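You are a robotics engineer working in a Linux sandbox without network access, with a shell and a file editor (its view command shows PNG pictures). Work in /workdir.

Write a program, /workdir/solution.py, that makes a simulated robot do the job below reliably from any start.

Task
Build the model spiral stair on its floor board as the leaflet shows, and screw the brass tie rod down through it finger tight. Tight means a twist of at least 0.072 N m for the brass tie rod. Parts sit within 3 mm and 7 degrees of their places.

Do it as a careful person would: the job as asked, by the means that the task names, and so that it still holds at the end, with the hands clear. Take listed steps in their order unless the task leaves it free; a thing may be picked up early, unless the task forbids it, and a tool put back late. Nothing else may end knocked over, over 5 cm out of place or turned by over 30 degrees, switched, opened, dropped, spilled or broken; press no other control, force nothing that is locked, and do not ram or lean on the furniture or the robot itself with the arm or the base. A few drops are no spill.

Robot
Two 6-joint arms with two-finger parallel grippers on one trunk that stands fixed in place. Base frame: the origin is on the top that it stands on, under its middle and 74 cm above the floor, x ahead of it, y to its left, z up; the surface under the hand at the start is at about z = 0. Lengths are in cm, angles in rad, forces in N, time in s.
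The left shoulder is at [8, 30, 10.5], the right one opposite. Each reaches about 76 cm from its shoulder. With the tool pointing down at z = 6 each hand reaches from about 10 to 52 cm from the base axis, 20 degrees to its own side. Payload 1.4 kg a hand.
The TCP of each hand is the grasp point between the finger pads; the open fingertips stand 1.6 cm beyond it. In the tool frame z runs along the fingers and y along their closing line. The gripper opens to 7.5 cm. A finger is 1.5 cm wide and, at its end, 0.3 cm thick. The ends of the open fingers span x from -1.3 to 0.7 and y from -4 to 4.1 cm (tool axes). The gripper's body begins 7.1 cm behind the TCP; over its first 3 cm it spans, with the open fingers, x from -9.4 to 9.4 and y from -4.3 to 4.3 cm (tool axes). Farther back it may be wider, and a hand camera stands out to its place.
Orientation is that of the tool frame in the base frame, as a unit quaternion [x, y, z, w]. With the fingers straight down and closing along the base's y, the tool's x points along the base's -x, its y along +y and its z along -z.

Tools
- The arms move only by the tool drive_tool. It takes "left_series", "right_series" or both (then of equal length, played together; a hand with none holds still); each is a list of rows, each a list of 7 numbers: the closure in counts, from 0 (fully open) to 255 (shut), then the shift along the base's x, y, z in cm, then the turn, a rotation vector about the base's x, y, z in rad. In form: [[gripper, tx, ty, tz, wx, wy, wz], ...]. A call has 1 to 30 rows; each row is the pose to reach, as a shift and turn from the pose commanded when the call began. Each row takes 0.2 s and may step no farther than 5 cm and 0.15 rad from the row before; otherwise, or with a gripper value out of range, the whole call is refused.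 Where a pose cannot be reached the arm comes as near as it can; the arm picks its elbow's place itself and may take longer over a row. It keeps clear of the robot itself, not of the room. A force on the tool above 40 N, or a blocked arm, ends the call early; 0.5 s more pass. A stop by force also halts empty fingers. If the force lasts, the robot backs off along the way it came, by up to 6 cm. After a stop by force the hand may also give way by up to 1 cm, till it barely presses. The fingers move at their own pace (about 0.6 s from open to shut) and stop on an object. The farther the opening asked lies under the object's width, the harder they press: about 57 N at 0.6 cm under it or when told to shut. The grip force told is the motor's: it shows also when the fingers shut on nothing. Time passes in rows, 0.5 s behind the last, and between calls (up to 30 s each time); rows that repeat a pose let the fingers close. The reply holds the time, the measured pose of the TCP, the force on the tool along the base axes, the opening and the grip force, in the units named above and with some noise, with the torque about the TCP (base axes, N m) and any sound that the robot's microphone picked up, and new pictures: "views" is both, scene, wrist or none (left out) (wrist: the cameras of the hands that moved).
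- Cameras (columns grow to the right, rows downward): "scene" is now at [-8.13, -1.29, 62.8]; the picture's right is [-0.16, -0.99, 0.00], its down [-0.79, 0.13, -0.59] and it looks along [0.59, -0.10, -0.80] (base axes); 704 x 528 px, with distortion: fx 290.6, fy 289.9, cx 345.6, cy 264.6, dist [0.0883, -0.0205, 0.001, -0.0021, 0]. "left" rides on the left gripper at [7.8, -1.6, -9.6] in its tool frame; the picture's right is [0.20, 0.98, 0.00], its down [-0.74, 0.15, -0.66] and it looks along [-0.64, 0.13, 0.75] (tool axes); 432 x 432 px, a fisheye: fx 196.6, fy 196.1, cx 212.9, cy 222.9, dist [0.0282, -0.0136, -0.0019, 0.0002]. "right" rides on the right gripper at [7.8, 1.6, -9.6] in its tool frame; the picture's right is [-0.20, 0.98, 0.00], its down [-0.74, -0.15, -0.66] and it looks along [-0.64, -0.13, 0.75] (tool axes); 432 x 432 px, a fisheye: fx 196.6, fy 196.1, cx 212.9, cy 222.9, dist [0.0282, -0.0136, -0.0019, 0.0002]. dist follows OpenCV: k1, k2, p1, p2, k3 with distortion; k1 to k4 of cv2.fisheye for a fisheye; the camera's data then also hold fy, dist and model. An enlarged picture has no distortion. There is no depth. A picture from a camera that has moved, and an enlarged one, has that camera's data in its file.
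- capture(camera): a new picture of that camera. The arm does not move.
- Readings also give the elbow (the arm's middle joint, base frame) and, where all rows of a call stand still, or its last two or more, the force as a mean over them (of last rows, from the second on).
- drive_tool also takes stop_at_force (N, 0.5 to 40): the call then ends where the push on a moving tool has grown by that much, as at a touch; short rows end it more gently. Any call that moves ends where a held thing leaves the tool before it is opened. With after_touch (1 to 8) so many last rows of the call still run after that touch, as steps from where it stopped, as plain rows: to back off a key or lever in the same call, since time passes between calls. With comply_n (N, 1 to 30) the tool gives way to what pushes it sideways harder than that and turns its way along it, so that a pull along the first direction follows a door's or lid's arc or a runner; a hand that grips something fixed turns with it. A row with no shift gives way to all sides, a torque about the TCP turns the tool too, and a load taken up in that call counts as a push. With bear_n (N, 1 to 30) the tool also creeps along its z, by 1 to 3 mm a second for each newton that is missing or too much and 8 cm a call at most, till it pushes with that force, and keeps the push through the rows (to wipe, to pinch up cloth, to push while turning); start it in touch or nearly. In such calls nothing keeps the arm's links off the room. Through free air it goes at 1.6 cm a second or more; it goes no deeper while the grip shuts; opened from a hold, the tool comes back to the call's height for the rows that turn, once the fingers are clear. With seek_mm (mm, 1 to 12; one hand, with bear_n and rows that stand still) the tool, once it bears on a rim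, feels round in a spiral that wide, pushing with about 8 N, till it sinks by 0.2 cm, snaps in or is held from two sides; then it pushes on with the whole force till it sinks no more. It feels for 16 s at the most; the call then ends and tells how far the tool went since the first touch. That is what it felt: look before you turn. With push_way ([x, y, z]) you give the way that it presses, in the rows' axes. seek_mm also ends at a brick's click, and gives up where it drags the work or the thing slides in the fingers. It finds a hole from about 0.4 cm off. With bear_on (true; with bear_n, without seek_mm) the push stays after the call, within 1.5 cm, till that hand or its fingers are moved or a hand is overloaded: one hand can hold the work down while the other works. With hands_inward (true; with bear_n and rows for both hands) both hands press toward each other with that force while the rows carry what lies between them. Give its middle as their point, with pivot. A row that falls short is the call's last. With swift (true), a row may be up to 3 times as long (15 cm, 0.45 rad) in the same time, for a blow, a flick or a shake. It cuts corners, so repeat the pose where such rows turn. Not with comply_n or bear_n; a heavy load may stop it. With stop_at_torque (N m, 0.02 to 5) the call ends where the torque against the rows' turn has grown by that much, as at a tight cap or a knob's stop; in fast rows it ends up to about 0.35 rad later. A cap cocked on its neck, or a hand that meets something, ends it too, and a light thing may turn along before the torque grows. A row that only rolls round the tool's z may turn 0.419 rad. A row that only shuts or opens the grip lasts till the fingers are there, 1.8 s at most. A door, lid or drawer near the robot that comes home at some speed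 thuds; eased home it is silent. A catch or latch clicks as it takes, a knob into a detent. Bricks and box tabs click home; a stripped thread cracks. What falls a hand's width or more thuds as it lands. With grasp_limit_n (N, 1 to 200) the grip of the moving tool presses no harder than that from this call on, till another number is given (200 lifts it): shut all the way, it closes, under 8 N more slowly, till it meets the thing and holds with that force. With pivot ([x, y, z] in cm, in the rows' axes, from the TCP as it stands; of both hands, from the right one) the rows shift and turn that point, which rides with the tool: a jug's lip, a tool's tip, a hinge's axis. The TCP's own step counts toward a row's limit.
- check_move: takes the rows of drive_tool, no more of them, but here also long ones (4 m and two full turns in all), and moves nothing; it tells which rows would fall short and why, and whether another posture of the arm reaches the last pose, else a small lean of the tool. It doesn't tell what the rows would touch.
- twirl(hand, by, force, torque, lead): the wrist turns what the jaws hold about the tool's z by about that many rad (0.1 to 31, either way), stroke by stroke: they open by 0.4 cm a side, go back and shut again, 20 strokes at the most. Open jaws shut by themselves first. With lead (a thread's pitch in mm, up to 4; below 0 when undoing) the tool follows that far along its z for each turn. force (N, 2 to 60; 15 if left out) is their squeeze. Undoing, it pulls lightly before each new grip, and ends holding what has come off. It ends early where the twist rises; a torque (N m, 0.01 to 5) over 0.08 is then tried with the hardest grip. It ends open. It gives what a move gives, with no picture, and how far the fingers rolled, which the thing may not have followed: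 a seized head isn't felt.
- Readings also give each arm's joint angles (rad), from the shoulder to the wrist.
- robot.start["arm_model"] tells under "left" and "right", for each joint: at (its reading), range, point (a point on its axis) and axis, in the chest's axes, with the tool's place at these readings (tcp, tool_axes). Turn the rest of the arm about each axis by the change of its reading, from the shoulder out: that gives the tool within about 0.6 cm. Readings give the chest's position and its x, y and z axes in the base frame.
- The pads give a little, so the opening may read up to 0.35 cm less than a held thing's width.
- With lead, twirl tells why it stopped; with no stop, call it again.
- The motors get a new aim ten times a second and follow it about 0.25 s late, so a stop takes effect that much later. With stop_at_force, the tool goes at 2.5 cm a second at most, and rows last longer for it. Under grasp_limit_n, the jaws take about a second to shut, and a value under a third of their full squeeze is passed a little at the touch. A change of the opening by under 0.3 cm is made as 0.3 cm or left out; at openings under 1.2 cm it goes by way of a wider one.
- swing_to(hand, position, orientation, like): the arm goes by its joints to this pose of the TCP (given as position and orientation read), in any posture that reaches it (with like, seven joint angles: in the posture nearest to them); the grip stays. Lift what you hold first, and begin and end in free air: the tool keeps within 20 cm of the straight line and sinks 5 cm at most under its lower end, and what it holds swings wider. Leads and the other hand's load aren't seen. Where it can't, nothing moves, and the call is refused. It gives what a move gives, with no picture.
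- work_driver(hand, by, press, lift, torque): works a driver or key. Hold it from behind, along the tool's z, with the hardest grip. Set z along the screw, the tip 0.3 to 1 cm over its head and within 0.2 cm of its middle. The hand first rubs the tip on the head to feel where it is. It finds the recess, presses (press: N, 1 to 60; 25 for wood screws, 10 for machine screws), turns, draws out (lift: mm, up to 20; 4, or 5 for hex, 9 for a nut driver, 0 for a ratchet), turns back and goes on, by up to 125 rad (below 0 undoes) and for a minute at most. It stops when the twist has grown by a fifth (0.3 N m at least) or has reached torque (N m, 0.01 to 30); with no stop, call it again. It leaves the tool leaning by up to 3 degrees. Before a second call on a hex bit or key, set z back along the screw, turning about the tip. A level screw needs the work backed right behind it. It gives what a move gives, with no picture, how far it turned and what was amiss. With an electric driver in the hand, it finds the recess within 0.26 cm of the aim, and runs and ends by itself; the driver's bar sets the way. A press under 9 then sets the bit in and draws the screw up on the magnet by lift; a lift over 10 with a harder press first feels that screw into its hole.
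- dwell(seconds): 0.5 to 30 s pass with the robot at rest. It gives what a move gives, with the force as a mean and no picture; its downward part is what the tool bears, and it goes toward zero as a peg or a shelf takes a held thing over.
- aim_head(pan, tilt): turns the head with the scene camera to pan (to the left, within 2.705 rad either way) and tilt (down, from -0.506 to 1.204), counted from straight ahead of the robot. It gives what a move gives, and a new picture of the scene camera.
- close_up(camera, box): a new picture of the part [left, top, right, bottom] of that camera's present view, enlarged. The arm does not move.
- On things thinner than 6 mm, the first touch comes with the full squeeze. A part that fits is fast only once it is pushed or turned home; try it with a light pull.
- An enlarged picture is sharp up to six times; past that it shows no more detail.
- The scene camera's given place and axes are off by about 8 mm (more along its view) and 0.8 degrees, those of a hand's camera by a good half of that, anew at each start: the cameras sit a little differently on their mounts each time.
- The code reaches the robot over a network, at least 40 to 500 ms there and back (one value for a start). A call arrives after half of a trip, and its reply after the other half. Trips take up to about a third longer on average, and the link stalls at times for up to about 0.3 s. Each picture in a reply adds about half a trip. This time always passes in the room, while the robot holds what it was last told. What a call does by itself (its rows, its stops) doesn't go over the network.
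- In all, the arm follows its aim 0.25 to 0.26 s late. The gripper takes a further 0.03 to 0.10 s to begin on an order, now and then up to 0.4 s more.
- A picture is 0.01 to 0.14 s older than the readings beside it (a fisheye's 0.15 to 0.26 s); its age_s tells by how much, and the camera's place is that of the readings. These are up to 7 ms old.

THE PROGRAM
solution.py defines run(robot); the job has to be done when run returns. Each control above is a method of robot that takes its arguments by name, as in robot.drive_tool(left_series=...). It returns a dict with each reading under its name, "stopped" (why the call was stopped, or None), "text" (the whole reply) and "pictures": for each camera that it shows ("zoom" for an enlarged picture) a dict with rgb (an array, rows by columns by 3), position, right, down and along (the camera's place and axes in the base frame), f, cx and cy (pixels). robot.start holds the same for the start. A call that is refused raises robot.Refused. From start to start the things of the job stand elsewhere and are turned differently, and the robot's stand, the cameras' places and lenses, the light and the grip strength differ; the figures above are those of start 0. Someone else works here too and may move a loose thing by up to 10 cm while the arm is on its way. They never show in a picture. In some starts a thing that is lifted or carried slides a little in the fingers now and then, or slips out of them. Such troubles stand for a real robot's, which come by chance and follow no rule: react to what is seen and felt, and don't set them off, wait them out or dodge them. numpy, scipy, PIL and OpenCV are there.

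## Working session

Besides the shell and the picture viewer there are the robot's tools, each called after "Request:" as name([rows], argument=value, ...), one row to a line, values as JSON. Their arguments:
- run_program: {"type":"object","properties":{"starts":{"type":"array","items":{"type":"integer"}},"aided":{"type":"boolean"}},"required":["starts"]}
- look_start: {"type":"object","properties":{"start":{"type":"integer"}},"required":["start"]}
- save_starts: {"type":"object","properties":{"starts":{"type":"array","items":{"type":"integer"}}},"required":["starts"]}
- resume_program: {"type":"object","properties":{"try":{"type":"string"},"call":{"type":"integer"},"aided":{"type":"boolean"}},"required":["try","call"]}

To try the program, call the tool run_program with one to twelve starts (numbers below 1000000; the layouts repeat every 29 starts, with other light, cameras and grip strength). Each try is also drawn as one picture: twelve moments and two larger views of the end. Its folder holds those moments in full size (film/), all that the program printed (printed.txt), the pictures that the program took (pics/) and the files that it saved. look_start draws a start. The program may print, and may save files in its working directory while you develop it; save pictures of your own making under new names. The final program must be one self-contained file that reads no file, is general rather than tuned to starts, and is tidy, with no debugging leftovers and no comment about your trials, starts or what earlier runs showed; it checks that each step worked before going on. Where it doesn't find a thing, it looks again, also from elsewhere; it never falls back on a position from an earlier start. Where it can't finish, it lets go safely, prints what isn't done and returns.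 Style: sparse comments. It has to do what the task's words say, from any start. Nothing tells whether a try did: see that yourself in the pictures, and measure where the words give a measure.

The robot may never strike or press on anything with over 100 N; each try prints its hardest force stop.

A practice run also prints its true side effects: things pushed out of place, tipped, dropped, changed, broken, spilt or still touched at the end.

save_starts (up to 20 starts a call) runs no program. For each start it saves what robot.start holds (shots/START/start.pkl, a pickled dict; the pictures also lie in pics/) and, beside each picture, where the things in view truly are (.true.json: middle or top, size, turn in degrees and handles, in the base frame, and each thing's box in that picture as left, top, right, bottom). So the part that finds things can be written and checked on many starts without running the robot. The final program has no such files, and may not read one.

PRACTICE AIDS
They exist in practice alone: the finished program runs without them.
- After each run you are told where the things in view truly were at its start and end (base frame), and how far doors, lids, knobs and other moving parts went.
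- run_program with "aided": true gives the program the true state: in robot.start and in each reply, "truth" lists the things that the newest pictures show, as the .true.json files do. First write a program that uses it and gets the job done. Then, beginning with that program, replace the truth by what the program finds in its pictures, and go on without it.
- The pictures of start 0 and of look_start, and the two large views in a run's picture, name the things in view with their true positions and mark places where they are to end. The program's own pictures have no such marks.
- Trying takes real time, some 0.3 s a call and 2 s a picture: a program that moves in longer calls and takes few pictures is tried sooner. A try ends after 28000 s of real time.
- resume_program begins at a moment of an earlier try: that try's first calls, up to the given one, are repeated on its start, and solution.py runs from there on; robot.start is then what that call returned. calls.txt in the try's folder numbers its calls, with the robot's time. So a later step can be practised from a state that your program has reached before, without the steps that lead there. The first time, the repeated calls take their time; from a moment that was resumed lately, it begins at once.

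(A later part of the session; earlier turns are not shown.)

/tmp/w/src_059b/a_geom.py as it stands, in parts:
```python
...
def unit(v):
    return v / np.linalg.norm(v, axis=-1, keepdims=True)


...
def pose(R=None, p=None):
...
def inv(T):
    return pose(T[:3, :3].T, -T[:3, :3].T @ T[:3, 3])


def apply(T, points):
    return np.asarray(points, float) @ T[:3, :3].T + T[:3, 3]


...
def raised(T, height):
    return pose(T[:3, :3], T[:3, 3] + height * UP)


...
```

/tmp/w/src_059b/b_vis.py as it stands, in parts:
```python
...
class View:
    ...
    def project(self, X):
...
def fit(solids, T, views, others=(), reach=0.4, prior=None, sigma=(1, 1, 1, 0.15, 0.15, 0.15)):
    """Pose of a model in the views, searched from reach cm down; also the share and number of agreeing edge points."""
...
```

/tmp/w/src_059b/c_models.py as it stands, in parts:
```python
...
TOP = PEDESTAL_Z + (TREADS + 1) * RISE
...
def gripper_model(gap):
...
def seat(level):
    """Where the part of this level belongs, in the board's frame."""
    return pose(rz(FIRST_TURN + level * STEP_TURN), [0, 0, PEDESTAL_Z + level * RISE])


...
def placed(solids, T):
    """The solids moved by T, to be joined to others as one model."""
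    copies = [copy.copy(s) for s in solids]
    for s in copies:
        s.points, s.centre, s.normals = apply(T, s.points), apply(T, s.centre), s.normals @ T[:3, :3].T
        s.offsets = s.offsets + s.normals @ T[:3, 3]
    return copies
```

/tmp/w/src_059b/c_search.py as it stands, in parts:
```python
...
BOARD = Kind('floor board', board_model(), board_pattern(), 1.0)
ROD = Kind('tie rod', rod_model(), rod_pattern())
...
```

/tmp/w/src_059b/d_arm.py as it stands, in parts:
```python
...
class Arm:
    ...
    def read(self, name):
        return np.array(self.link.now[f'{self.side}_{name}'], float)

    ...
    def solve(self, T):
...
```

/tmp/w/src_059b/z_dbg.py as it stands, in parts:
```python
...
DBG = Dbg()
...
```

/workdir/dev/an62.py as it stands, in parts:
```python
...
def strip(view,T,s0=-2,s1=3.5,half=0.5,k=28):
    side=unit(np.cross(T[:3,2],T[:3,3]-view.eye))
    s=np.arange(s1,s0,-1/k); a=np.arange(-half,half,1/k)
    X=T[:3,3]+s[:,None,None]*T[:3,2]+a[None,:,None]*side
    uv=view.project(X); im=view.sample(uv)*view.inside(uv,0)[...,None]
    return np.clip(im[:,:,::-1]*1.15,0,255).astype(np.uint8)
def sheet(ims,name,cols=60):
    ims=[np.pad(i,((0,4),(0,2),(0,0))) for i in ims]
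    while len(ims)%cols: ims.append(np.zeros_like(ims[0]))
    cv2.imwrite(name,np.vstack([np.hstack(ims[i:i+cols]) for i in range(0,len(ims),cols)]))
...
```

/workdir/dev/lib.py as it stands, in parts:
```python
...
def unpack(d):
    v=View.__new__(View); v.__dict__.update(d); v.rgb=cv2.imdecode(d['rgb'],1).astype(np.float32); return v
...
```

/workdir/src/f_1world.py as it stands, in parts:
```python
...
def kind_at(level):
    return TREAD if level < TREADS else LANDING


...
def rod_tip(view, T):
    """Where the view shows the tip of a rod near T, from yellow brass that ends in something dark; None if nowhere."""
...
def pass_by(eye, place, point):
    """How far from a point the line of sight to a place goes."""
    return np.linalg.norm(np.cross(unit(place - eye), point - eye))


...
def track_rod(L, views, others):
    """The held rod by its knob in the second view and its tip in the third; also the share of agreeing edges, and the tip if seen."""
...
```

```bash
cd /workdir && cat src/f_6job.py && cat src/z_dbg.py && cat dev/an66.py && cat dev/lib.py && cat dev/an60.py
```

```text
# ---------------------------------------------------------------- the whole job

class Builder(Screwer):
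    SETBACKS = 16

    def __init__(self, robot):
        super().__init__(robot)
        self.troubles = (Halted, robot.Refused, ValueError)

    def advance(self):
        world, hold = self.world, self.world.held
        if hold is None:
            if len(world.stack) <= TREADS:
                self.step()
            elif not world.threaded:
                self.take_rod()
            elif abs(world.twist) > min(0.08 + 0.01 * self.straightened, 0.115):
                self.straighten()
                self.survey()
            elif not world.tight:
                self.screw()
                self.survey()
            else:
                world.done = True
        elif hold.kind is ROD:
            self.insert_rod() if hold.failures < 5 else self.lay_rod()
        elif hold.spot is None and hold.kind is kind_at(len(world.stack)) and hold.failures < 2:
            if hold.failures:
                self.in_hand()
            self.place()
        else:
            self.set_down()

    def recover(self):
        """Opens empty fingers and draws both hands clear."""
        world, hold = self.world, self.world.held
        world.upset = True
        if hold:
            hold.failures += 1
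            if hold.lost:
                world.held = None
                world.parts += [hold.thing] * (hold.kind is not ROD)
        for arm in self.arms:
            if world.load(arm) is None and abs(arm.gap - OPEN) > 0.3:
                arm.grip(OPEN)
            self.back_off(arm)

    def proceed(self):
        for _ in range(250):
            try:
                self.advance()
            except Barred:
                DBG.say('BARRED', DBG.where())  #D
                if self.world.held:
                    self.world.held.failures += 1
            DBG.check(self)  #D
            if self.world.done:
                return
        raise Halted('it goes on for too long')

    def work(self):
        """Does the job, looking at everything anew after each setback; gives the trouble that ended it, if any."""
        trouble = earlier = None
        for _ in range(self.SETBACKS):
            try:
                if trouble:
                    self.recover()
                    if trouble == earlier and not self.world.held:
                        for arm in self.arms:
                            arm.forget()
                else:
                    self.wake()
                self.survey()
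                self.proceed()
            except self.troubles as error:
                trouble, earlier = str(error), trouble
                DBG.say('SETBACK', trouble, DBG.where())  #D
                DBG.setback(self, trouble)  #D
            if self.world.done:
                return None
        return trouble

    def let_go(self):
        hold = self.world.held
        if hold:
            self.lay_rod() if hold.kind is ROD else self.set_down()

    def withdraw(self):
        """Puts down what a hand may still hold, and takes both arms out of the way."""
        for action in [self.recover, self.let_go] * 3 + [functools.partial(self.park, arm) for arm in self.arms]:
            with contextlib.suppress(*self.troubles):
                action()


def run(robot):
    builder = Builder(robot)
    trouble = builder.work()
    builder.withdraw()
    if trouble:
        world = builder.world
        rod = 'tight' if world.tight else 'not tight' if world.threaded else 'not in the column'
        print(f'Not done ({trouble}): {len(world.stack)} of {TREADS + 1} parts are stacked, and the tie rod is {rod}.')
import pickle, time, os
np.set_printoptions(precision=2, suppress=True, linewidth=220)
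class Dbg:
    def __init__(self):
        self.log = []; self.n = 0; self.k = 0; self.t = 0; self.level = 2; self.data = []; self.truth = None; self.quiet = False; self.out = None; self.setbacks = []; self.patience = 99
    def call(self, name, args, reply):
        self.n += 1; self.t = reply.get('t', self.t)
        if reply.get('truth'): self.truth = reply['truth']
        self.log.append((name, args, {k: v for k, v in reply.items() if k not in ('pictures', 'truth')}))
        if reply.get('stopped'): self.say('STOPPED', reply['stopped'])
        txt = reply.get('text', '')
        for line in txt.split('\n'):
            if any(w in line.lower() for w in ('sound', 'heard', 'thud', 'click', 'crack', 'short', 'slip', 'slid')) and name != 'check_move': self.say('TEXT', line[:200])
    def say(self, *a, level=1):
        if level <= self.level:
            if self.out is None: self.out = open('log.txt', 'w', buffering=1)
            print(f'[{self.n} {self.t:.0f}s]', *[round(float(x), 3) if isinstance(x, (float, np.floating)) else x for x in a], file=self.out)
    def draw(self, tag, views, bodies, hidden=()):
        if self.quiet: return
        ims = []
        for view in views:
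            k = 1.5 if view.w < 500 else 1
            im = cv2.resize(np.clip(np.ascontiguousarray(view.rgb[:, :, ::-1]) * 1.15, 0, 255).astype(np.uint8), None, fx=k, fy=k, interpolation=cv2.INTER_CUBIC)
            for i, (S, T) in enumerate(bodies):
                c = contour(S, T, view, [b for j, b in enumerate(bodies) if j != i] + list(hidden), 5.0)
                if not c: continue
                uv = view.project(apply(T, c['local']))
                off, st = find_edges(view, uv, c['normal'], c['step'], 3)
                for u, o, s in zip(uv, off, st):
                    cv2.circle(im, tuple(np.round(((u + 0.5) * k - 0.5) * 16).astype(int)), 16, (0, 255, 0) if abs(o) < 1.3 and s > 7 else (255, 0, 255), -1, cv2.LINE_AA, 4)
            ims.append(im)
        H = max(i.shape[0] for i in ims)
        cv2.imwrite(f'd{self.n:04d}_{tag}.jpg', np.hstack([np.pad(i, ((0, H - i.shape[0]), (0, 0), (0, 0))) for i in ims]), [cv2.IMWRITE_JPEG_QUALITY, 88])
    def keep(self, tag, views, **info):
        vs = []
        for v in views:
            v = copy.copy(v); v.rgb = cv2.imencode('.png', np.clip(v.rgb, 0, 255).round().astype(np.uint8))[1]; vs.append(v.__dict__)
        self.data.append((tag, self.n, vs, info))
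    def anchor(self, arm, q, true):
        import sys
        self.data.append(('anchor', self.n, [], dict(side=arm.side, q=q, true=true, by=sys._getframe(2).f_code.co_name, miss=between(arm.links(q)[0], true))))
    def true(self, name):
        return [v for t in self.truth or [] if t['name'] == name for v in (*np.round(t.get('centre'), 2).tolist(), t.get('yaw'))]
    def where(self):
        import traceback, sys
        return ' < '.join(f'{f.name}:{f.lineno}' for f in traceback.extract_tb(sys.exc_info()[2])[::-1])
    def check(self, b):
        if not b.world.held: save_state(b, f'{self.n:04d}')
    def setback(self, b, trouble):
        self.setbacks.append(trouble[:50]); save_state(b, f'{self.n:04d}')
        if len(self.setbacks) >= self.patience: raise KeyboardInterrupt
    def save(self):
        pickle.dump((self.log, self.data), open('data.pkl', 'wb'))
DBG = Dbg()
def show(T): return np.r_[T[:3, 3], np.degrees([heading(T), math.atan2(T[0, 2], T[2, 2]), math.atan2(T[1, 2], T[2, 2])])]
U = np.array([10, 10, 10, 57.3, 57.3, 57.3])
class Resumed:
    def __init__(self, robot, start):
        self.r = robot
        first = pickle.load(open(f'/workdir/shots/{start}/start.pkl', 'rb'))
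        self.start = {**first, **robot.start, 'pictures': first['pictures']}
    def __getattr__(self, name): return getattr(self.r, name)
def save_state(b, tag):
    w = b.world
    th = lambda t: t and (t.kind.name, t.T)
    arms = [{k: ({**v.__dict__, 'rgb': None} if k == 'camera' and v else v) for k, v in a.__dict__.items() if k not in ('link', 'chain')} for a in b.arms]
    pickle.dump(dict(arms=arms, things={k: th(getattr(w, k)) for k in ('board', 'rod', 'stand', 'leaflet')}, parts=[th(p) for p in w.parts], held=w.held and (w.held.arm.side, th(w.held.thing), w.held.L), whole=w.whole and {**w.whole.__dict__, 'rgb': None}, rest={k: getattr(w, k) for k in ('stack', 'back', 'unseen', 'scene_fix')}), open(f'state_{tag}.pkl', 'wb'))
    DBG.say('STATE', tag, level=2)
def load_state(b, path):
    d = pickle.load(open(path, 'rb')); w = b.world
    kinds = {k.name: k for k in (TREAD, LANDING, BOARD, ROD, STAND, LEAFLET)}
    for a, s in zip(b.arms, d['arms']):
        a.__dict__.update(s); v = View.__new__(View); v.__dict__.update(s['camera']); a.camera = v
    for k, t in d['things'].items(): setattr(w, k, t and Thing(kinds[t[0]], t[1]))
    w.parts = [Thing(kinds[t[0]], t[1]) for t in d['parts']]
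    w.__dict__.update(d['rest'])
    if d.get('held'):
        side, t, L = d['held']; w.held = Hold(b.arms[side == 'right'], Thing(kinds[t[0]], t[1]), L)
    if d.get('whole'):
        w.whole = View.__new__(View); w.whole.__dict__.update(d['whole'])
def guarded(robot, action, b=None):
    t0 = time.time()
    b = b or Builder(robot)
    try:
        action(b)
    except BaseException as e:
        import traceback
        DBG.say(traceback.format_exc()); print('ERR', repr(e))
    finally:
        DBG.save()
        print('real', round(time.time() - t0), 'cpu', round(time.process_time()), 'stack', len(b.world.stack), 'tight', b.world.tight, 'twist', len(b.world.stack) > TREADS and round(math.degrees(b.world.twist), 1), b.straightened, DBG.setbacks)
__name__="x"; exec(open("/workdir/dev/an62.py").read())
import time, sys
rng=np.random.default_rng(0)
rows=[]; t0=time.time(); prev=None
k=lambda T: apply(T,(ROD_SHAFT+.55)*UP)
stair0=BOARD.solids+[s for j in range(10) for s in placed(kind_at(j).solids,seat(j))]
ims=[]
for r,t,n,vs,i in D:
    if t not in('sightrod','rodheld') or r[:3] not in sys.argv[1:]: continue
    V=[unpack(v) for v in vs]; L=i['L']; others=[(gripper_model(round(i['gap'],1)),np.eye(4))]+([(stair0,i['B'])] if 'B' in i else [])
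    start=prev[1] if prev and prev[0]==r else L
    start=start@pose(None,[0,0,0])
    T0,s0,tip=track_rod(start,V,others); sc=DBG.score; kn=DBG.knob
    P=swung(T0@pose(None,[rng.normal()*.1,rng.normal()*.05,rng.uniform(-1,1)]),T0[:3,3]+rng.normal(size=3)*[1,.3,1])
    T1,s1,tip1=track_rod(P,V,others)
    prev=(r,T0)
    d0=T0[:3,3]-L[:3,3]; d1=T1[:3,3]-T0[:3,3]
    off=pass_by(V[2].eye,tip,T0[:3,3]) if tip is not None else np.nan
    rows.append((s0,s1,kn,sc,np.linalg.norm(d0),np.linalg.norm(d1),off))
    if min(s0,s1)<0.6 or rows[-1][5]>0.25 or not off<0.12: print(r,t,n,'share %.2f %.2f knob %.2f tip %.2f off %.2f'%(s0,s1,kn,sc,off),k(T0),d0,d1, (inv(i['M'])@T0)[:3,3] if 'M' in i else '')
    im=strip(V[2],T0,-1.5,2.5); im[70,:4]=im[70,-4:]=(0,255,0) if tip is not None else (255,0,255); ims.append(im)
sheet(ims,'/tmp/w/m1.png')
print(np.nanpercentile(rows,[0,5,25,50,75,95,100],axis=0),time.time()-t0,len(rows))
import glob,os
for f in ['a_geom.py','b_vis.py','c_models.py','c_search.py','d_arm.py']+sorted(os.path.basename(x) for x in glob.glob('/workdir/src/[ef]_*.py'))+['z_dbg.py']: exec(compile(open('/workdir/src/'+f).read(),f,'exec'))
def unpack(d):
    v=View.__new__(View); v.__dict__.update(d); v.rgb=cv2.imdecode(d['rgb'],1).astype(np.float32); return v
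def load(run):
    log,data=pickle.load(open(glob.glob(f'/workdir/runs/{run}*/data.pkl')[0],'rb'))
    return log,[(t,n,[unpack(v) for v in vs],i) for t,n,vs,i in data]
def show(T): return np.r_[T[:3, 3], np.degrees([heading(T), math.atan2(T[0, 2], T[2, 2]), math.atan2(T[1, 2], T[2, 2])])]
U=np.array([10,10,10,57.3,57.3,57.3])
os.makedirs('/tmp/w',exist_ok=True); os.chdir('/tmp/w')
import json
from PIL import Image
def rawpic(path):
    p=json.load(open(path+'.json')); p=p.get('camera',p) if isinstance(p.get('camera'),dict) else p
    p['rgb']=np.array(Image.open(path+'.png').convert('RGB')); return p
def pic(run,name,cam='scene'):
    d=glob.glob(f'/workdir/runs/{run}')[0]+'/pics/'
    return View(rawpic(d+name),table_colour(rawpic(d+'000_'+cam)['rgb']))
def truth(s): return json.load(open(f'/workdir/shots/{s}/pics/000_scene.true.json'))['things']
import sys; DBG.out=sys.stdout
class Still:
    class Refused(Exception): pass
    def __init__(self, start, log, n):
        self.start = dict(pickle.load(open(f'/workdir/shots/{start}/start.pkl','rb')))
        for _,_,r in log[:n]: self.start.update({k:v for k,v in r.items() if k!='text'})
def builder_at(run, start, state, n):
    log,_=pickle.load(open(f'/workdir/runs/{run}/data.pkl','rb'))
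    b=Builder(Still(start,log,n)); load_state(b,f'/workdir/runs/{run}/state_{state}.pkl'); return b
exec(open('/workdir/dev/lib.py').read())
b=builder_at('059_start165',165,'0443',443); w=b.world; arm=b.arms[1]
room=w.room(arm,w.things())
print('tool',show(arm.tool),'clear',room.clearance(arm,arm.joints,arm.gap))
route=room.route(arm,arm.parked,arm.gap,None)
print(route, arm.joints)
qs=np.linspace(arm.joints,route[0],25)
skin=np.vstack([apply(t.T,t.kind.skin) for t in w.stacked()])
for q in qs:
    T=arm.links(q)[0]
    loc=apply(inv(T),skin)
    d=np.array([(loc@s.normals.T-s.offsets).max(-1) for s in gripper_model(3.3)]).min(0)
    print(T[:3,3],room.clearance(arm,q,arm.gap),round(d.min(),2),skin[d.argmin()], round(hand_distance(loc,hand_shape('right',3.3)).min(),2))
```

```bash
cd /workdir && cat dev/an62.py && ls dev | tr '\n' ' ' && cat src/c_models.py | sed -n 1,119p && ls -la /tmp/w/rod.pkl
```

```text
exec(open('/workdir/dev/lib.py').read())
D=pickle.load(open('/tmp/w/rod.pkl','rb'))
def strip(view,T,s0=-2,s1=3.5,half=0.5,k=28):
    side=unit(np.cross(T[:3,2],T[:3,3]-view.eye))
    s=np.arange(s1,s0,-1/k); a=np.arange(-half,half,1/k)
    X=T[:3,3]+s[:,None,None]*T[:3,2]+a[None,:,None]*side
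    uv=view.project(X); im=view.sample(uv)*view.inside(uv,0)[...,None]
    return np.clip(im[:,:,::-1]*1.15,0,255).astype(np.uint8)
def sheet(ims,name,cols=60):
    ims=[np.pad(i,((0,4),(0,2),(0,0))) for i in ims]
    while len(ims)%cols: ims.append(np.zeros_like(ims[0]))
    cv2.imwrite(name,np.vstack([np.hstack(ims[i:i+cols]) for i in range(0,len(ims),cols)]))
if __name__=='__main__':
    a=[strip(unpack(vs[-1]),i['L']) for r,t,n,vs,i in D if t=='sightrod']
    b=[strip(unpack(vs[-1]),i['T']) for r,t,n,vs,i in D if t=='far']
    sheet(a,'/tmp/w/m1.png'); sheet(b,'/tmp/w/m2.png')
F1.pkl P1.pkl P2.pkl an1.py an10.py an11.py an12.py an13.py an14.py an15.py an16.py an17.py an18.py an19.py an2.py an20.py an21.py an22.py an23.py an24.py an25.py an26.py an27.py an28.py an29.py an3.py an30.py an31.py an32.py an33.py an34.py an35.py an36.py an37.py an38.py an39.py an4.py an40.py an41.py an42.py an5.py an50.py an51.py an52.py an53.py an54.py an55.py an56.py an57.py an6.py an60.py an61.py an62.py an63.py an64.py an65.py an66.py an7.py an8.py an9.py ba.py base0.py base1.py cal2.py calib.py col_rod.py dbg.py ed.py exp1.py exp2.py exp3.py final.py head.py kin.py lib.py mod0.py mod1.py mont.py stalls.py t.py undef.py vis.py # ---------------------------------------------------------------- the parts and the gripper

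STEP_TURN, RISE, SPIGOT = math.radians(30), 1.49, 0.6
FIRST_TURN, FLOOR_Z, PEDESTAL_Z = math.radians(150), 2.0, 3.19
TREADS, HUB = 9, 1.507
HUB_MIDDLE = HUB / 2 * UP
TOP = PEDESTAL_Z + (TREADS + 1) * RISE
ROD_SHAFT, ROD_FOOT, ROD_REST, STAND_Z = 15.8, 0.6, 2.75, 5.4
ROD_LYING = pose(about(1, 1.53), [-9, 0, 0.15])


def capped(top, side):
    return lambda n: top if n[2] > 0.3 else side


def bore(z):
    return Solid(turned([(0.222, z - 0.01), (0.222, z + 0.003)], 20), BORE)


def spigot(z, turn):
    profile = [(0.503, z), (0.503, z + SPIGOT - 0.125), (0.396, z + SPIGOT)]
    return [Solid(turned(profile, 4, turn + np.pi / 4), capped(STEEL, SHINY)), bore(z + SPIGOT)]


def hub(z0, z1, paint=BLACK):
    return Solid(turned([(0.993, z0), (0.993, z1 - 0.055), (0.946, z1)]), paint)


def plate(a0, a1):
    arc = np.linspace(a0, a1, 2 + int((a1 - a0) / 0.1))
    return [Solid([polar(r, a, z) for z in heights for r, angles in ((5.61, arc), (0.62, (a0, a1))) for a in angles], paint)
            for heights, paint in (((0.12, 0.34), capped(WOOD, EDGE)), ((0, 0.12), BLACK))]


def railing(posts, angles, heights):
    line = [polar(6.0, a, z) for a, z in zip(angles, heights)]
    solids = [Solid(tube(a, b, 0.139, 20), WOOD) for a, b in zip(line, line[1:])]
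    for a in posts:
        solids.append(Solid(tube(polar(6.0, a, 0.3), polar(6.0, a, np.interp(a, angles, heights)), 0.094, 20), BLACK))
        solids.append(Solid(block([5.5, 6.12], [-0.13, 0.13], [0, 0.3]) @ rz(a).T, BLACK, outline=False))
    return solids


def tread_model():
    angles = np.linspace(-0.236, 0.236, 5)
    return ([hub(0, HUB)] + spigot(HUB, STEP_TURN) + plate(-STEP_TURN / 2, STEP_TURN / 2)
            + railing([0], angles, 5.785 + RISE * angles / STEP_TURN))


def landing_model():
    angles = np.r_[np.linspace(-0.236, 0.264, 5), np.linspace(0.39, 1.01, 6)]
    return ([hub(0, HUB, capped(SLATE, BLACK)), bore(HUB)] + plate(-STEP_TURN / 2, 2 * STEP_TURN)
            + railing([0, 0.436, 0.873], angles, np.minimum(5.785 + RISE * angles / STEP_TURN, 6.55)))


def board_model():
    mat = block([3.4, 6.77], [-1.08, 1.08], [FLOOR_Z, FLOOR_Z + 0.05]) @ rz(math.radians(115.4)).T
    return [Solid(block([-9, 9], [-8.98, 8.93], [0, FLOOR_Z]), capped(FLOOR, PLINTH)),
            Solid(block([7.97, 9], [-9, 8.97], [FLOOR_Z, 6.27]), WALL),
            Solid(block([-2.03, 7.97], [-9, -7.95], [FLOOR_Z, 6.27]), WALL),
            Solid(mat, RED),
            Solid(turned([(1.285, FLOOR_Z), (1.285, FLOOR_Z + 0.22), (0.95, FLOOR_Z + 0.25)]), BLACK),
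            hub(FLOOR_Z, PEDESTAL_Z + 0.015)] + spigot(PEDESTAL_Z + 0.015, FIRST_TURN)


@functools.lru_cache(None)
def gripper_model(gap):
    tip = [[0.4, -0.038, 1.6], [0.4, 0.259, 1.6], [-0.894, -0.072, 1.312], [-0.894, 0.078, 1.312]]
    middle = [[0.409, 0.093, -0.951], [0.409, 0.746, -0.951], [-2.955, 0.075, -0.951], [-2.955, 0.375, -0.951]]
    root = [[0.45, 0.29, -4.8], [0.444, 2.405, -4.8], [-6.46, 0.326, -4.8], [-6.46, 2.2, -4.8]]
    carrier = block([-8.5, 0.7], [0.1, 2.5], [-7, -4.6])
    solids = [Solid((np.array(points) + [0, gap / 2, 0]) * [1, side, 1], HAND, outline)
              for side in (-1, 1) for points, outline in ((tip + middle, True), (middle + root, True), (carrier, False))]
    return solids + [Solid(block([-9.4, 0.9], [-4.5, 4.5], [-10, -6.3]), HAND, outline=False)]


def rod_model():
    shaft = [(0.19, 0.25 - ROD_SHAFT), (0.19, 0)]
    knob = [(0.74, 0), (0.8, 0.07), (0.8, 1.12), (0.28, 1.29)]
    finial = [(0.28, 1.29), (0.44, 1.58), (0.44, 1.86), (0.07, 2.2)]
    point = Solid(turned([(0.07, 0), (0.18, 0.25)], 24), BLACK, outline=False)
    return [Solid(turned(profile, 24) + ROD_SHAFT * UP, BRASS) for profile in (shaft, knob, finial)] + [point]


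def stand_model():
    return [Solid(block([-2, 2], [-2, 2], [0.5, STAND_Z]), BLOCK), Solid(block([-2.9, 2.9], [-2.9, 2.9], [0, 0.5]), BLOCK)]


def seat(level):
    """Where the part of this level belongs, in the board's frame."""
    return pose(rz(FIRST_TURN + level * STEP_TURN), [0, 0, PEDESTAL_Z + level * RISE])


def dots(solids, cell):
    """Balls, as rows of place and radius, that cover the solids' surfaces."""
    points = []
    for s in solids:
        corners = s.points[ConvexHull(s.points).simplices]
        n = int(2 * s.radius / cell * 2) + 2
        mix = np.array([[i, j, n - i - j] for i in range(n + 1) for j in range(n + 1 - i)]) / n
        points.append((mix @ corners).reshape(-1, 3))
    points = np.vstack(points)
    points = points[points[:, 2] > 0.01]
    _, group = np.unique(np.floor(points / cell + 0.5), axis=0, return_inverse=True)
    count = np.bincount(group.ravel())
    return np.c_[np.stack([np.bincount(group.ravel(), c) / count for c in points.T], 1), np.full(len(count), 0.35 * cell)]


def carried(T, balls):
    return np.c_[apply(T, balls[:, :3]), balls[:, 3]]


def placed(solids, T):
    """The solids moved by T, to be joined to others as one model."""
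    copies = [copy.copy(s) for s in solids]
    for s in copies:
        s.points, s.centre, s.normals = apply(T, s.points), apply(T, s.centre), s.normals @ T[:3, :3].T
        s.offsets = s.offsets + s.normals @ T[:3, 3]
    return copies
-rw-r--r-- 1 agent agent 542200118 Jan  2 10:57 /tmp/w/rod.pkl
```

```bash
cd /workdir && sed -n '/^def fit(/,/^def /p' src/b_vis.py && cat src/a_geom.py | sed -n 1,111p
```

```text
def fit(solids, T, views, others=(), reach=0.4, prior=None, sigma=(1, 1, 1, 0.15, 0.15, 0.15)):
    """Pose of a model in the views, searched from reach cm down; also the share and number of agreeing edge points."""
    prior = T if prior is None else prior
    stiff = np.diag(1 / np.square(sigma))
    middle = apply(T, np.mean([s.centre for s in solids], axis=0))
    density = [view.f[0] / max(np.linalg.norm(middle - view.eye), 8.0) for view in views]
    finest = 2.2 / max(density)
    for span in np.geomspace(max(reach, finest), finest, 2 + max(0, int(math.log(reach / finest) / 0.6))):
        found = []
        for view, per_cm in zip(views, density):
            c = contour(solids, T, view, others, np.clip(per_cm / 10, 2, 5))
            if c:
                pixels = np.clip(span * per_cm, 2.2, 36)
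                uv = view.project(apply(T, c['local']))
                offset, strength = find_edges(view, uv, c['normal'], c['step'], pixels)
                sure = ~np.isnan(c['step'][:, 0])
                weight = np.clip((strength - 5) / 20, 0, 1) * np.where(sure, 1, 0.5 * (span < 0.1))
                lit = view.sample(uv + np.array([-3, 3])[:, None, None] * c['normal']).sum(2).max(0) > 200
                found.append((view, c['local'], c['normal'], uv + offset[:, None] * c['normal'], weight, sure, lit,
                              np.geomspace(pixels * 0.7, max(0.6, pixels * 0.15), 5), max(1.2, 0.025 * per_cm)))
        if sum(f[5].sum() for f in found) < 8:
            return T, 0.0, 0
        for k in range(5):
            H, g = stiff.copy(), stiff @ between(T, prior)
            agree = against = 0
            for view, local, normal, target, weight, sure, lit, scales, close in found:
                lever = local @ T[:3, :3].T
                uv = view.project(lever + T[:3, 3] + np.vstack([np.zeros(3), np.eye(3) * 1e-3])[:, None])
                G = ((uv[1:] - uv[0]) * normal).sum(2).T * 1e3
                J = np.c_[G, np.cross(lever, G)]
                r = ((target - uv[0]) * normal).sum(1)
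                w = weight / (1 + (r / scales[k]) ** 2) ** 2 / (4 * scales[k] ** 2)
                H += (J.T * w) @ J
                g += J.T @ (w * r)
                met = (np.abs(r) < close) & (weight > 0.1)
                agree += int((sure & met).sum())
                against += (sure & ~met) @ np.where(lit, 1, 0.3)
            T = nudge(T, np.linalg.solve(H, g))
    return T, agree / (agree + against), agree
"""Builds the model spiral stair on its floor board and screws the tie rod down finger tight."""
import collections
import contextlib
import copy
import functools
import itertools
import math

import cv2
import numpy as np
from scipy.optimize import linear_sum_assignment
from scipy.sparse.csgraph import dijkstra
from scipy.spatial import ConvexHull
from scipy.spatial.distance import cdist
from scipy.spatial.transform import Rotation

UP = np.array([0, 0, 1.0])


class Halted(Exception):
    """A step did not go as planned."""


class Barred(Halted):
    """A move can't be made; nothing has moved, and it is to be planned anew."""


# ---------------------------------------------------------------- poses

def unit(v):
    return v / np.linalg.norm(v, axis=-1, keepdims=True)


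def wrap(a):
    return (a + np.pi) % (2 * np.pi) - np.pi


def rot(v):
    return cv2.Rodrigues(np.array(v, float))[0]


def rotvec(R):
    return Rotation.from_matrix(R).as_rotvec()


def about(axis, angle):
    """Turns about a coordinate axis, for one angle or an array of them."""
    c, s = np.cos(angle), np.sin(angle)
    i, j = (axis + 1) % 3, (axis + 2) % 3
    R = np.zeros(np.shape(angle) + (3, 3))
    R[..., axis, axis], R[..., i, i], R[..., j, j], R[..., i, j], R[..., j, i] = 1, c, c, -s, s
    return R


def rz(angle):
    return about(2, angle)


def onto(a, b):
    """The least turn that takes direction a to direction b."""
    axis = np.cross(unit(a), unit(b))
    size = np.linalg.norm(axis)
    return rot(axis / max(size, 1e-12) * math.atan2(size, unit(a) @ unit(b)))


def ortho(R):
    u, _, vt = np.linalg.svd(R)
    return u @ vt


def pose(R=None, p=None):
    T = np.eye(4)
    if R is not None:
        T[:3, :3] = R
    if p is not None:
        T[:3, 3] = p
    return T


def inv(T):
    return pose(T[:3, :3].T, -T[:3, :3].T @ T[:3, 3])


def apply(T, points):
    return np.asarray(points, float) @ T[:3, :3].T + T[:3, 3]


def nudge(T, d):
    return pose(rot(d[3:]) @ T[:3, :3], T[:3, 3] + d[:3])


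def raised(T, height):
    return pose(T[:3, :3], T[:3, 3] + height * UP)


def between(A, B):
    """Shift and turn that take pose A to pose B."""
    return np.r_[B[:3, 3] - A[:3, 3], rotvec(B[:3, :3] @ A[:3, :3].T)]


def heading(T):
    return math.atan2(T[1, 0] - T[0, 1], T[0, 0] + T[1, 1])


def upright(T, z=0.0):
    return pose(rz(heading(T)), [T[0, 3], T[1, 3], z])


def tool_axes(yaw, tilt):
    """Fingers down and closing level, their tips swung out by tilt towards yaw."""
    return rz(yaw) @ about(1, -np.asarray(tilt)) @ np.diag([-1, 1, -1.0])
```

```bash
cd /workdir && cat > dev/an67.py <<'EOF'
__name__="x"; exec(open("/workdir/dev/an62.py").read())
import time, sys
rows=[]; ims=[]; t0=time.time()
stair0=BOARD.solids+[s for j in range(10) for s in placed(kind_at(j).solids,seat(j))]
for r,t,n,vs,i in D:
    if t!='far': continue
    V=unpack(vs[0]); G=i.get('guess',i['T']); N=i['N']; B=raised(N,-TOP)
    tip=rod_tip(V,G); sc=DBG.score
    if tip is None:
        print(r,n,'none %.2f'%sc,(inv(N)@i['T'])[:3,3]); im=strip(V,i['T'],-1.5,2.5); im[70,:4]=im[70,-4:]=(255,0,255); ims.append(im); continue
    T,share,ag=fit(ROD.solids,pose(G[:3,:3],tip),[V],[(stair0,B)],0.12,sigma=(1,1,1,.02,.02,.02))
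    d=pass_by(V.eye,tip,T[:3,3]); d2=pass_by(V.eye,i['T'][:3,3],T[:3,3])
    rows.append((sc,share,d,d2))
    if share<0.6 or d>0.12 or d2>0.12: print(r,n,'%.2f share %.2f fit-tip %.2f old-new %.2f'%rows[-1],(inv(N)@T)[:3,3])
    im=strip(V,T,-1.5,2.5); im[70,:4]=im[70,-4:]=(0,255,0); ims.append(im)
sheet(ims,'/tmp/w/m2.png',45)
print(np.nanpercentile(rows,[0,5,25,50,75,95,100],axis=0),time.time()-t0,len(rows))
EOF
python3 dev/an67.py | tail -60
```

```text
041_start106 436 0.70 share 1.00 fit-tip 0.40 old-new 0.84 [-1.23 -0.33  2.27]
041_start106 444 0.92 share 0.97 fit-tip 0.47 old-new 0.59 [-0.44 -0.48  1.02]
041_start109 473 0.86 share 0.99 fit-tip 0.01 old-new 0.13 [0.28 0.11 0.64]
041_start23 493 0.66 share 0.98 fit-tip 0.02 old-new 0.22 [-0.49 -0.08  1.67]
043_start105 41 0.69 share 0.71 fit-tip 0.13 old-new 0.08 [-0.41 -0.06  2.  ]
044_start116 464 0.69 share 0.98 fit-tip 0.03 old-new 0.41 [-0.22 -0.35  1.6 ]
044_start120 515 0.66 share 0.97 fit-tip 0.05 old-new 0.46 [-0.5  -0.04  1.35]
044_start120 539 0.90 share 0.94 fit-tip 0.14 old-new 0.00 [-0.48 -0.05  0.58]
044_start120 555 0.90 share 0.94 fit-tip 0.27 old-new 0.12 [-0.48 -0.11  0.61]
044_start122 467 0.68 share 0.87 fit-tip 0.01 old-new 0.47 [-0.33  0.28  1.92]
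044_start126 468 0.60 share 0.72 fit-tip 0.03 old-new 0.30 [-0.31 -0.1   1.12]
044_start126 476 0.59 share 0.53 fit-tip 0.01 old-new 0.09 [-0.13  0.04  0.68]
051_start111 471 0.55 share 1.00 fit-tip 0.32 old-new 0.32 [0.07 0.08 1.95]
051_start111 479 0.58 share 0.20 fit-tip 0.04 old-new 0.03 [-0.52 -0.25  0.24]
051_start111 495 0.56 share 1.00 fit-tip 0.25 old-new 0.23 [0.07 0.16 1.21]
051_start111 503 0.49 share 0.96 fit-tip 0.21 old-new 0.05 [ 0.04  0.17 -0.19]
051_start112 459 0.35 share 0.93 fit-tip 0.15 old-new 0.75 [ 0.21 -0.78  2.66]
051_start112 467 none 0.27 [-0.25  0.12  1.6 ]
051_start113 473 0.71 share 0.86 fit-tip 0.04 old-new 0.18 [-0.3   0.33  1.73]
051_start128 422 0.83 share 0.95 fit-tip 0.01 old-new 0.41 [0.06 0.2  1.32]
051_start128 430 0.86 share 0.91 fit-tip 0.01 old-new 0.21 [0.02 0.32 1.11]
051_start146 472 0.68 share 1.00 fit-tip 0.23 old-new 0.57 [-1.1   0.11  1.87]
051_start152 471 0.72 share 0.32 fit-tip 0.07 old-new 0.59 [-1.05  0.14  2.33]
051_start152 479 0.41 share 0.36 fit-tip 0.07 old-new 0.84 [0.17 1.14 1.38]
051_start152 487 0.39 share 0.40 fit-tip 0.06 old-new 0.09 [0.53 1.37 0.5 ]
059_start160 544 0.63 share 0.84 fit-tip 0.34 old-new 0.34 [0.22 0.19 1.5 ]
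059_start160 560 0.73 share 0.77 fit-tip 0.03 old-new 0.92 [0.06 0.19 0.57]
059_start160 568 0.70 share 0.19 fit-tip 0.05 old-new 1.55 [-1.25  0.02  0.77]
059_start160 576 0.64 share 0.08 fit-tip 0.05 old-new 1.56 [-0.85 -0.25  0.67]
059_start160 584 0.57 share 0.08 fit-tip 0.02 old-new 1.51 [-0.74 -0.23  0.56]
059_start160 592 0.51 share 0.15 fit-tip 0.01 old-new 1.04 [-0.62 -0.26  0.45]
059_start160 600 0.49 share 0.21 fit-tip 0.07 old-new 1.11 [ 0.07 -0.52  0.5 ]
059_start160 608 0.52 share 0.20 fit-tip 0.02 old-new 1.06 [-0.02 -0.59  0.7 ]
059_start160 616 0.46 share 0.28 fit-tip 0.01 old-new 1.25 [ 0.63 -0.27  1.42]
059_start160 624 0.53 share 0.16 fit-tip 0.02 old-new 0.42 [-0.09 -0.44  0.92]
059_start160 632 0.39 share 0.26 fit-tip 0.01 old-new 1.41 [ 0.53 -0.34  1.46]
059_start160 640 0.54 share 0.12 fit-tip 0.03 old-new 0.37 [-0.45 -0.13  0.91]
059_start160 648 0.60 share 0.27 fit-tip 0.02 old-new 0.40 [-0.41 -0.43  0.73]
059_start160 654 0.54 share 0.18 fit-tip 0.23 old-new 0.77 [ 0.19 -0.3   1.  ]
059_start160 662 0.49 share 0.22 fit-tip 0.03 old-new 0.72 [ 0.09 -0.38  0.51]
059_start161 458 0.65 share 0.97 fit-tip 0.29 old-new 0.85 [-1.14 -0.91  2.32]
059_start161 465 0.82 share 0.96 fit-tip 0.00 old-new 0.90 [-0.61 -0.49  2.39]
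059_start161 473 0.77 share 0.83 fit-tip 0.47 old-new 0.78 [-0.57 -0.51  1.39]
059_start161 482 0.74 share 0.95 fit-tip 0.07 old-new 2.13 [-0.52 -0.35  2.3 ]
059_start161 487 0.78 share 0.97 fit-tip 0.08 old-new 2.21 [-0.45 -0.37  2.39]
059_start164 448 0.59 share 0.93 fit-tip 0.08 old-new 0.19 [-1.1  -0.84  1.82]
059_start170 469 0.46 share 0.99 fit-tip 0.21 old-new 0.24 [ 0.09 -0.23  2.22]
059_start170 477 0.40 share 0.93 fit-tip 0.01 old-new 0.30 [-0.41 -0.24  0.66]
059_start170 518 0.47 share 0.78 fit-tip 0.05 old-new 0.18 [ 0.06 -0.05  0.22]
059_start170 534 0.39 share 0.51 fit-tip 0.02 old-new 0.34 [ 0.1  -0.3   1.33]
059_start171 388 0.69 share 0.89 fit-tip 0.01 old-new 0.48 [-0.83 -0.01  2.04]
059_start171 396 0.76 share 0.84 fit-tip 0.12 old-new 0.13 [-0.05 -0.03  1.07]
059_start171 404 0.80 share 0.80 fit-tip 0.12 old-new 0.11 [-0.17  0.01  0.71]
[[0.34 0.08 0.   0.  ]
 [0.4  0.22 0.   0.  ]
 [0.57 0.82 0.01 0.  ]
 [0.73 0.93 0.02 0.01]
 [0.82 0.97 0.05 0.19]
 [0.88 0.99 0.27 0.93]
 [0.93 1.   0.55 2.21]] 7.7693259716033936 274
```

```bash
cd /workdir && cat > dev/an68.py <<'EOF'
__name__="x"; exec(open("/workdir/dev/an62.py").read())
ims=[]
stair0=BOARD.solids+[s for j in range(10) for s in placed(kind_at(j).solids,seat(j))]
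for r,t,n,vs,i in D:
    if t!='far': continue
    V=unpack(vs[0]); G=i.get('guess',i['T']); N=i['N']; B=raised(N,-TOP)
    tip=rod_tip(V,G); sc=DBG.score
    if tip is None: continue
    T,share,ag=fit(ROD.solids,pose(G[:3,:3],tip),[V],[(stair0,B)],0.12,sigma=(1,1,1,.02,.02,.02))
    d=pass_by(V.eye,tip,T[:3,3])
    if d>0.1 or sc<0.42:
        uv=V.project(np.array([tip,T[:3,3],N[:3,3]])); c=uv[0].round().astype(int); k=2
        im=np.pad(np.clip(V.rgb[:,:,::-1]*1.15,0,255).astype(np.uint8),((100,100),(100,100),(0,0)))[c[1]+30:c[1]+150,c[0]+60:c[0]+140]
        im=cv2.resize(im,None,fx=k,fy=k,interpolation=cv2.INTER_CUBIC)
        for u,col in zip(uv,((0,255,0),(255,0,255),(255,255,0))):
            cv2.circle(im,tuple(np.round((u-c+[40,70]+.5)*k-.5).astype(int)),2,col,-1)
        cv2.putText(im,'%s %d %.2f'%(r[9:],n,sc),(2,12),0,0.45,(0,0,255),1)
        ims.append(im)
sheet(ims,'/tmp/w/m2.png',10); print(len(ims))
EOF
python3 dev/an68.py
```

```text
57
```

View /tmp/w/m2.png

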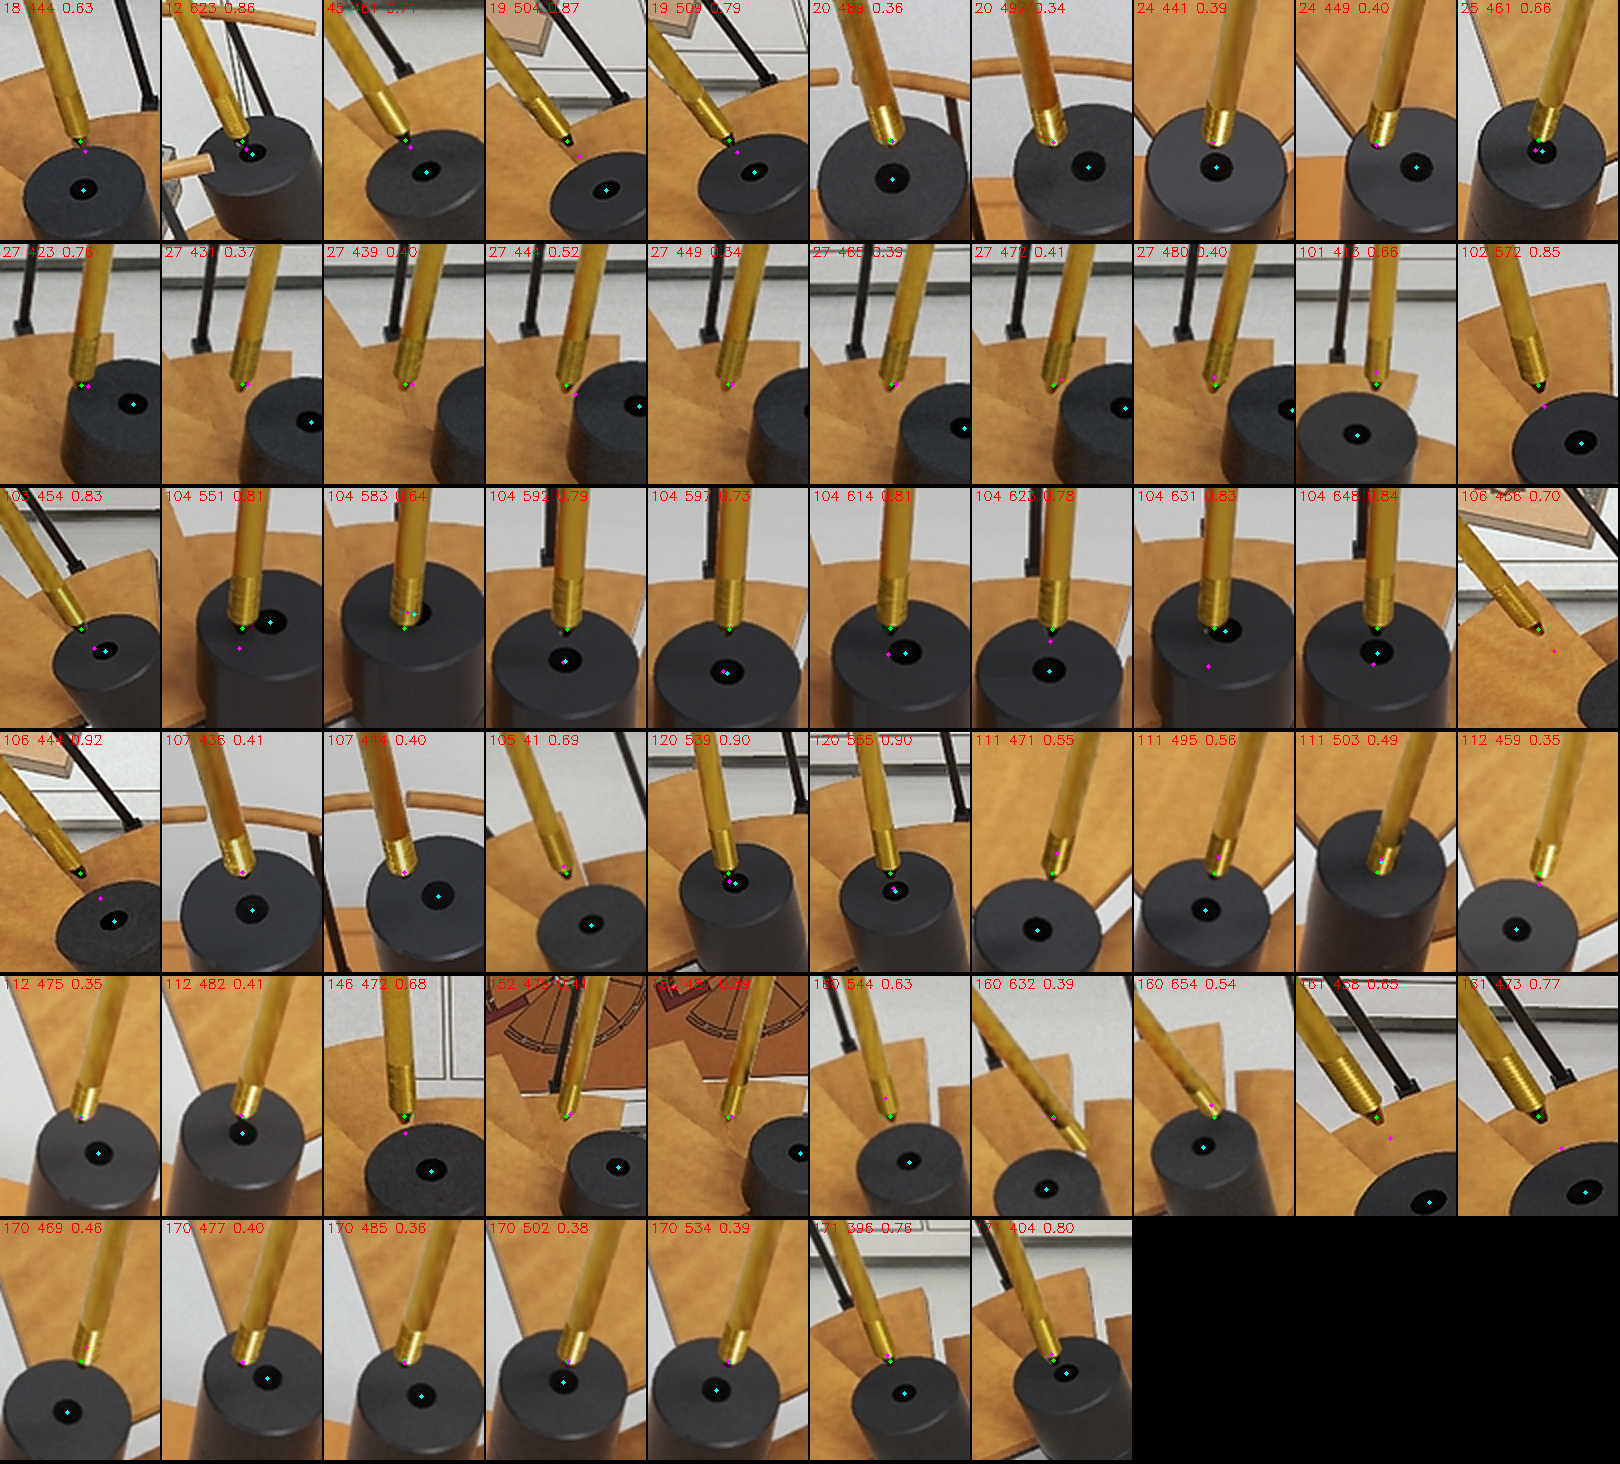

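```bash
cd /workdir && cat > dev/an69.py <<'EOF'
__name__="x"; exec(open("/workdir/dev/an62.py").read())
import sys,time
stair0=BOARD.solids+[s for j in range(10) for s in placed(kind_at(j).solids,seat(j))]
rows=[]; prev=None; last=None; t0=time.time()
for r,t,n,vs,i in D:
    if r[:3] not in sys.argv[1:]: continue
    if t in('sightrod','rodheld'):
        V=[unpack(v) for v in vs]; L=i['L']; others=[(gripper_model(round(i['gap'],1)),np.eye(4))]+([(stair0,i['B'])] if 'B' in i else [])
        T0,s0,tip=track_rod(prev[1] if prev and prev[0]==r else L,V,others)
        T1,s1,tip1=track_rod(T0,V,others)
        prev=(r,T0); last=(i.get('M'),T0,T1,tip,V[2].eye,s0,s1)
    elif t=='far':
        M,T0,T1,tip,eye,s0,s1=last
        V=unpack(vs[0]); N=i['N']; rod=inv(M)@T0
        far=rod_tip(V,N@rod)
        if far is None or tip is None: print(r,n,'none',far is None,tip is None,rod[:3,3]); continue
        A=apply(inv(M),[eye,tip]); Bq=apply(inv(N),[V.eye,far])
        a,b=unit(A[1]-A[0]),unit(Bq[1]-Bq[0])
        sk=(A[1]-Bq[1])@unit(np.cross(a,b))
        Wa,Wb=np.eye(3)-np.outer(a,a),np.eye(3)-np.outer(b,b)
        X=np.linalg.solve(Wa+Wb,Wa@A[1]+Wb@Bq[1])
        rod1=inv(M)@T1
        rows.append((sk,np.degrees(np.arccos(a@b)),X[2]-rod[2,3],X[2]-rod1[2,3],np.linalg.norm(X[:2]-rod[:2,3]),np.linalg.norm(X[:2]-rod1[:2,3]),s0,s1,np.degrees(np.arccos(-a[2])),np.degrees(np.arccos(-b[2]))))
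        if abs(sk)>0.12 or abs(rows[-1][2])>0.3: print(r,n,np.array(rows[-1]),X)
print(np.nanpercentile(rows,[0,5,25,50,75,95,100],axis=0),time.time()-t0,len(rows))
EOF
python3 dev/an69.py 059 051 044 | tail -70
```

```text
051_start112 467 none True False [-0.23  0.37  1.91]
059_start160 616 none True False [ 1.29 -0.45 -0.3 ]
059_start160 632 none True False [ 1.12 -0.41 -0.14]
059_start170 485 [ 0.48 26.23  0.37  0.37  0.55  0.56  0.92  0.92 37.93 32.97] [-0.33 -0.19  1.59]
059_start170 526 [ 0.35 25.6   0.08  0.08  0.24  0.24  0.93  0.91 36.54 32.45] [-0.26  0.09  0.38]
[[-0.05 23.21 -0.24 -0.24  0.01  0.    0.79  0.78 31.34 29.38]
 [-0.02 24.08 -0.14 -0.14  0.01  0.01  0.82  0.82 34.23 32.48]
 [-0.01 30.54 -0.07 -0.07  0.02  0.03  0.87  0.88 35.7  40.53]
 [ 0.   35.7  -0.01 -0.01  0.05  0.05  0.9   0.9  36.97 43.45]
 [ 0.01 40.78  0.03  0.03  0.07  0.08  0.92  0.92 38.73 45.  ]
 [ 0.03 49.2   0.15  0.15  0.14  0.12  0.95  0.95 45.81 52.25]
 [ 0.48 50.23  0.37  0.37  0.55  0.56  0.96  0.96 55.24 53.99]] 99.25016593933105 139
```

```bash
cd /workdir && cat > dev/an70.py <<'EOF'
__name__="x"; exec(open("/workdir/dev/an62.py").read())
ims=[]
for r,t,n,vs,i in D:
    if r!='059_start170' or t not in('far','sightrod') or not(474<n<487 or 514<n<528): continue
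    V=unpack(vs[-1]); G=i['L'] if t=='sightrod' else i['T']; N=i['M'] if t=='sightrod' else i['N']
    tip=rod_tip(V,G); sc=DBG.score
    uv=V.project(np.array([tip,G[:3,3],N[:3,3]])); c=uv[2].round().astype(int); k=2
    im=np.pad(np.clip(V.rgb[:,:,::-1]*1.15,0,255).astype(np.uint8),((100,100),(100,100),(0,0)))[c[1]+10:c[1]+150,c[0]+50:c[0]+150]
    im=cv2.resize(im,None,fx=k,fy=k,interpolation=cv2.INTER_CUBIC)
    for u,col in zip(uv,((0,255,0),(255,0,255),(255,255,0))):
        cv2.circle(im,tuple(np.round((u-c+[50,90]+.5)*k-.5).astype(int)),2,col,-1)
    cv2.putText(im,'%s %d %.2f'%(t,n,sc),(2,12),0,0.45,(0,0,255),1)
    ims.append(im)
sheet(ims,'/tmp/w/m2.png',8); print(len(ims))
EOF
python3 dev/an70.py; grep -E "^\[(47[0-9]|48[0-9]|51[0-9]|52[0-9]) " runs/059_start170/log.txt | grep -E "watch|sight|tip" | cut -c1-220
```

```text
8
[476 615s] sight rod [-0.39 -0.23  0.65 31.57  3.04  0.74] mouth [-0.01  0.03 18.11] knob [-0.19  0.08  0.93] 0.9 0.826 innov [-0.34 -0.07  0.28  0.42 -0.12  0.2 ] F [-0.6  0.4 -1.3]
[477 615s]    watch [ 18.39  -6.97  16.62 -47.52   0.78  -0.2 ] 0.92 1135
[477 615s]    second sight [-0.44 -0.26  0.12] 0.949 False 1
[477 615s]    tip [-0.27  0.57  0.45] miss 0.525
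[484 623s] sight rod [-0.03  0.27  1.21 31.38  2.13 -0.43] mouth [-0.01  0.02 18.09] knob [-0.09  0.09  1.03] 0.919 0.665 innov [ 1.36 -3.5   3.84 -0.85 -0.32  0.01] F [ 0.8 -3.6  5.2]
[485 623s]    watch [ 18.39  -6.97  16.62 -47.52   0.79  -0.2 ] 0.914 1121
[485 623s]    second sight [-0.36  0.11  0.67] 1.0 False 1
[485 623s]    tip [-0.03  0.39  1.1 ] miss 0.146
[510 648s]    watch [ 18.39  -6.97  16.62 -47.52   0.78  -0.2 ] 0.926 1118
[510 648s]    second sight [0.   0.07 0.3 ] 0.976 False 1
[510 648s]    tip [-0.06  0.    0.48] miss 0.109
[517 656s] sight rod [ 0.17 -0.06  0.34 32.15  2.66  0.79] mouth [-0.01  0.03 18.12] knob [-0.22  0.1   0.95] 0.881 0.845 innov [-1.35 -1.27 -0.08  0.67 -0.17 -0.04] F [ 0.4  0.6 -1.7]
[518 656s]    watch [ 18.38  -6.89  16.62 -47.41   0.81   0.2 ] 0.905 1046
[518 656s]    second sight [ 0.06 -0.46  0.54] 0.947 False 1
[518 656s]    tip [-0.26  0.04  0.25] miss 0.239
[525 664s] sight rod [-0.1   0.28  0.3  30.57  3.17  0.24] mouth [ 0.01  0.   18.09] knob [0.03 0.11 1.12] 0.886 0.701 innov [ 1.45 -2.02  1.57 -0.52 -0.07 -0.47] F [ 0.2 -3.   4. ]
[526 664s]    watch [ 18.38  -6.89  16.62 -47.39   0.8    0.19] 0.905 1060
[526 664s]    second sight [-0.3   0.11  0.01] 1.0 False 1
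[526 664s]    tip [0.1  0.29 0.21] miss 0.274
```

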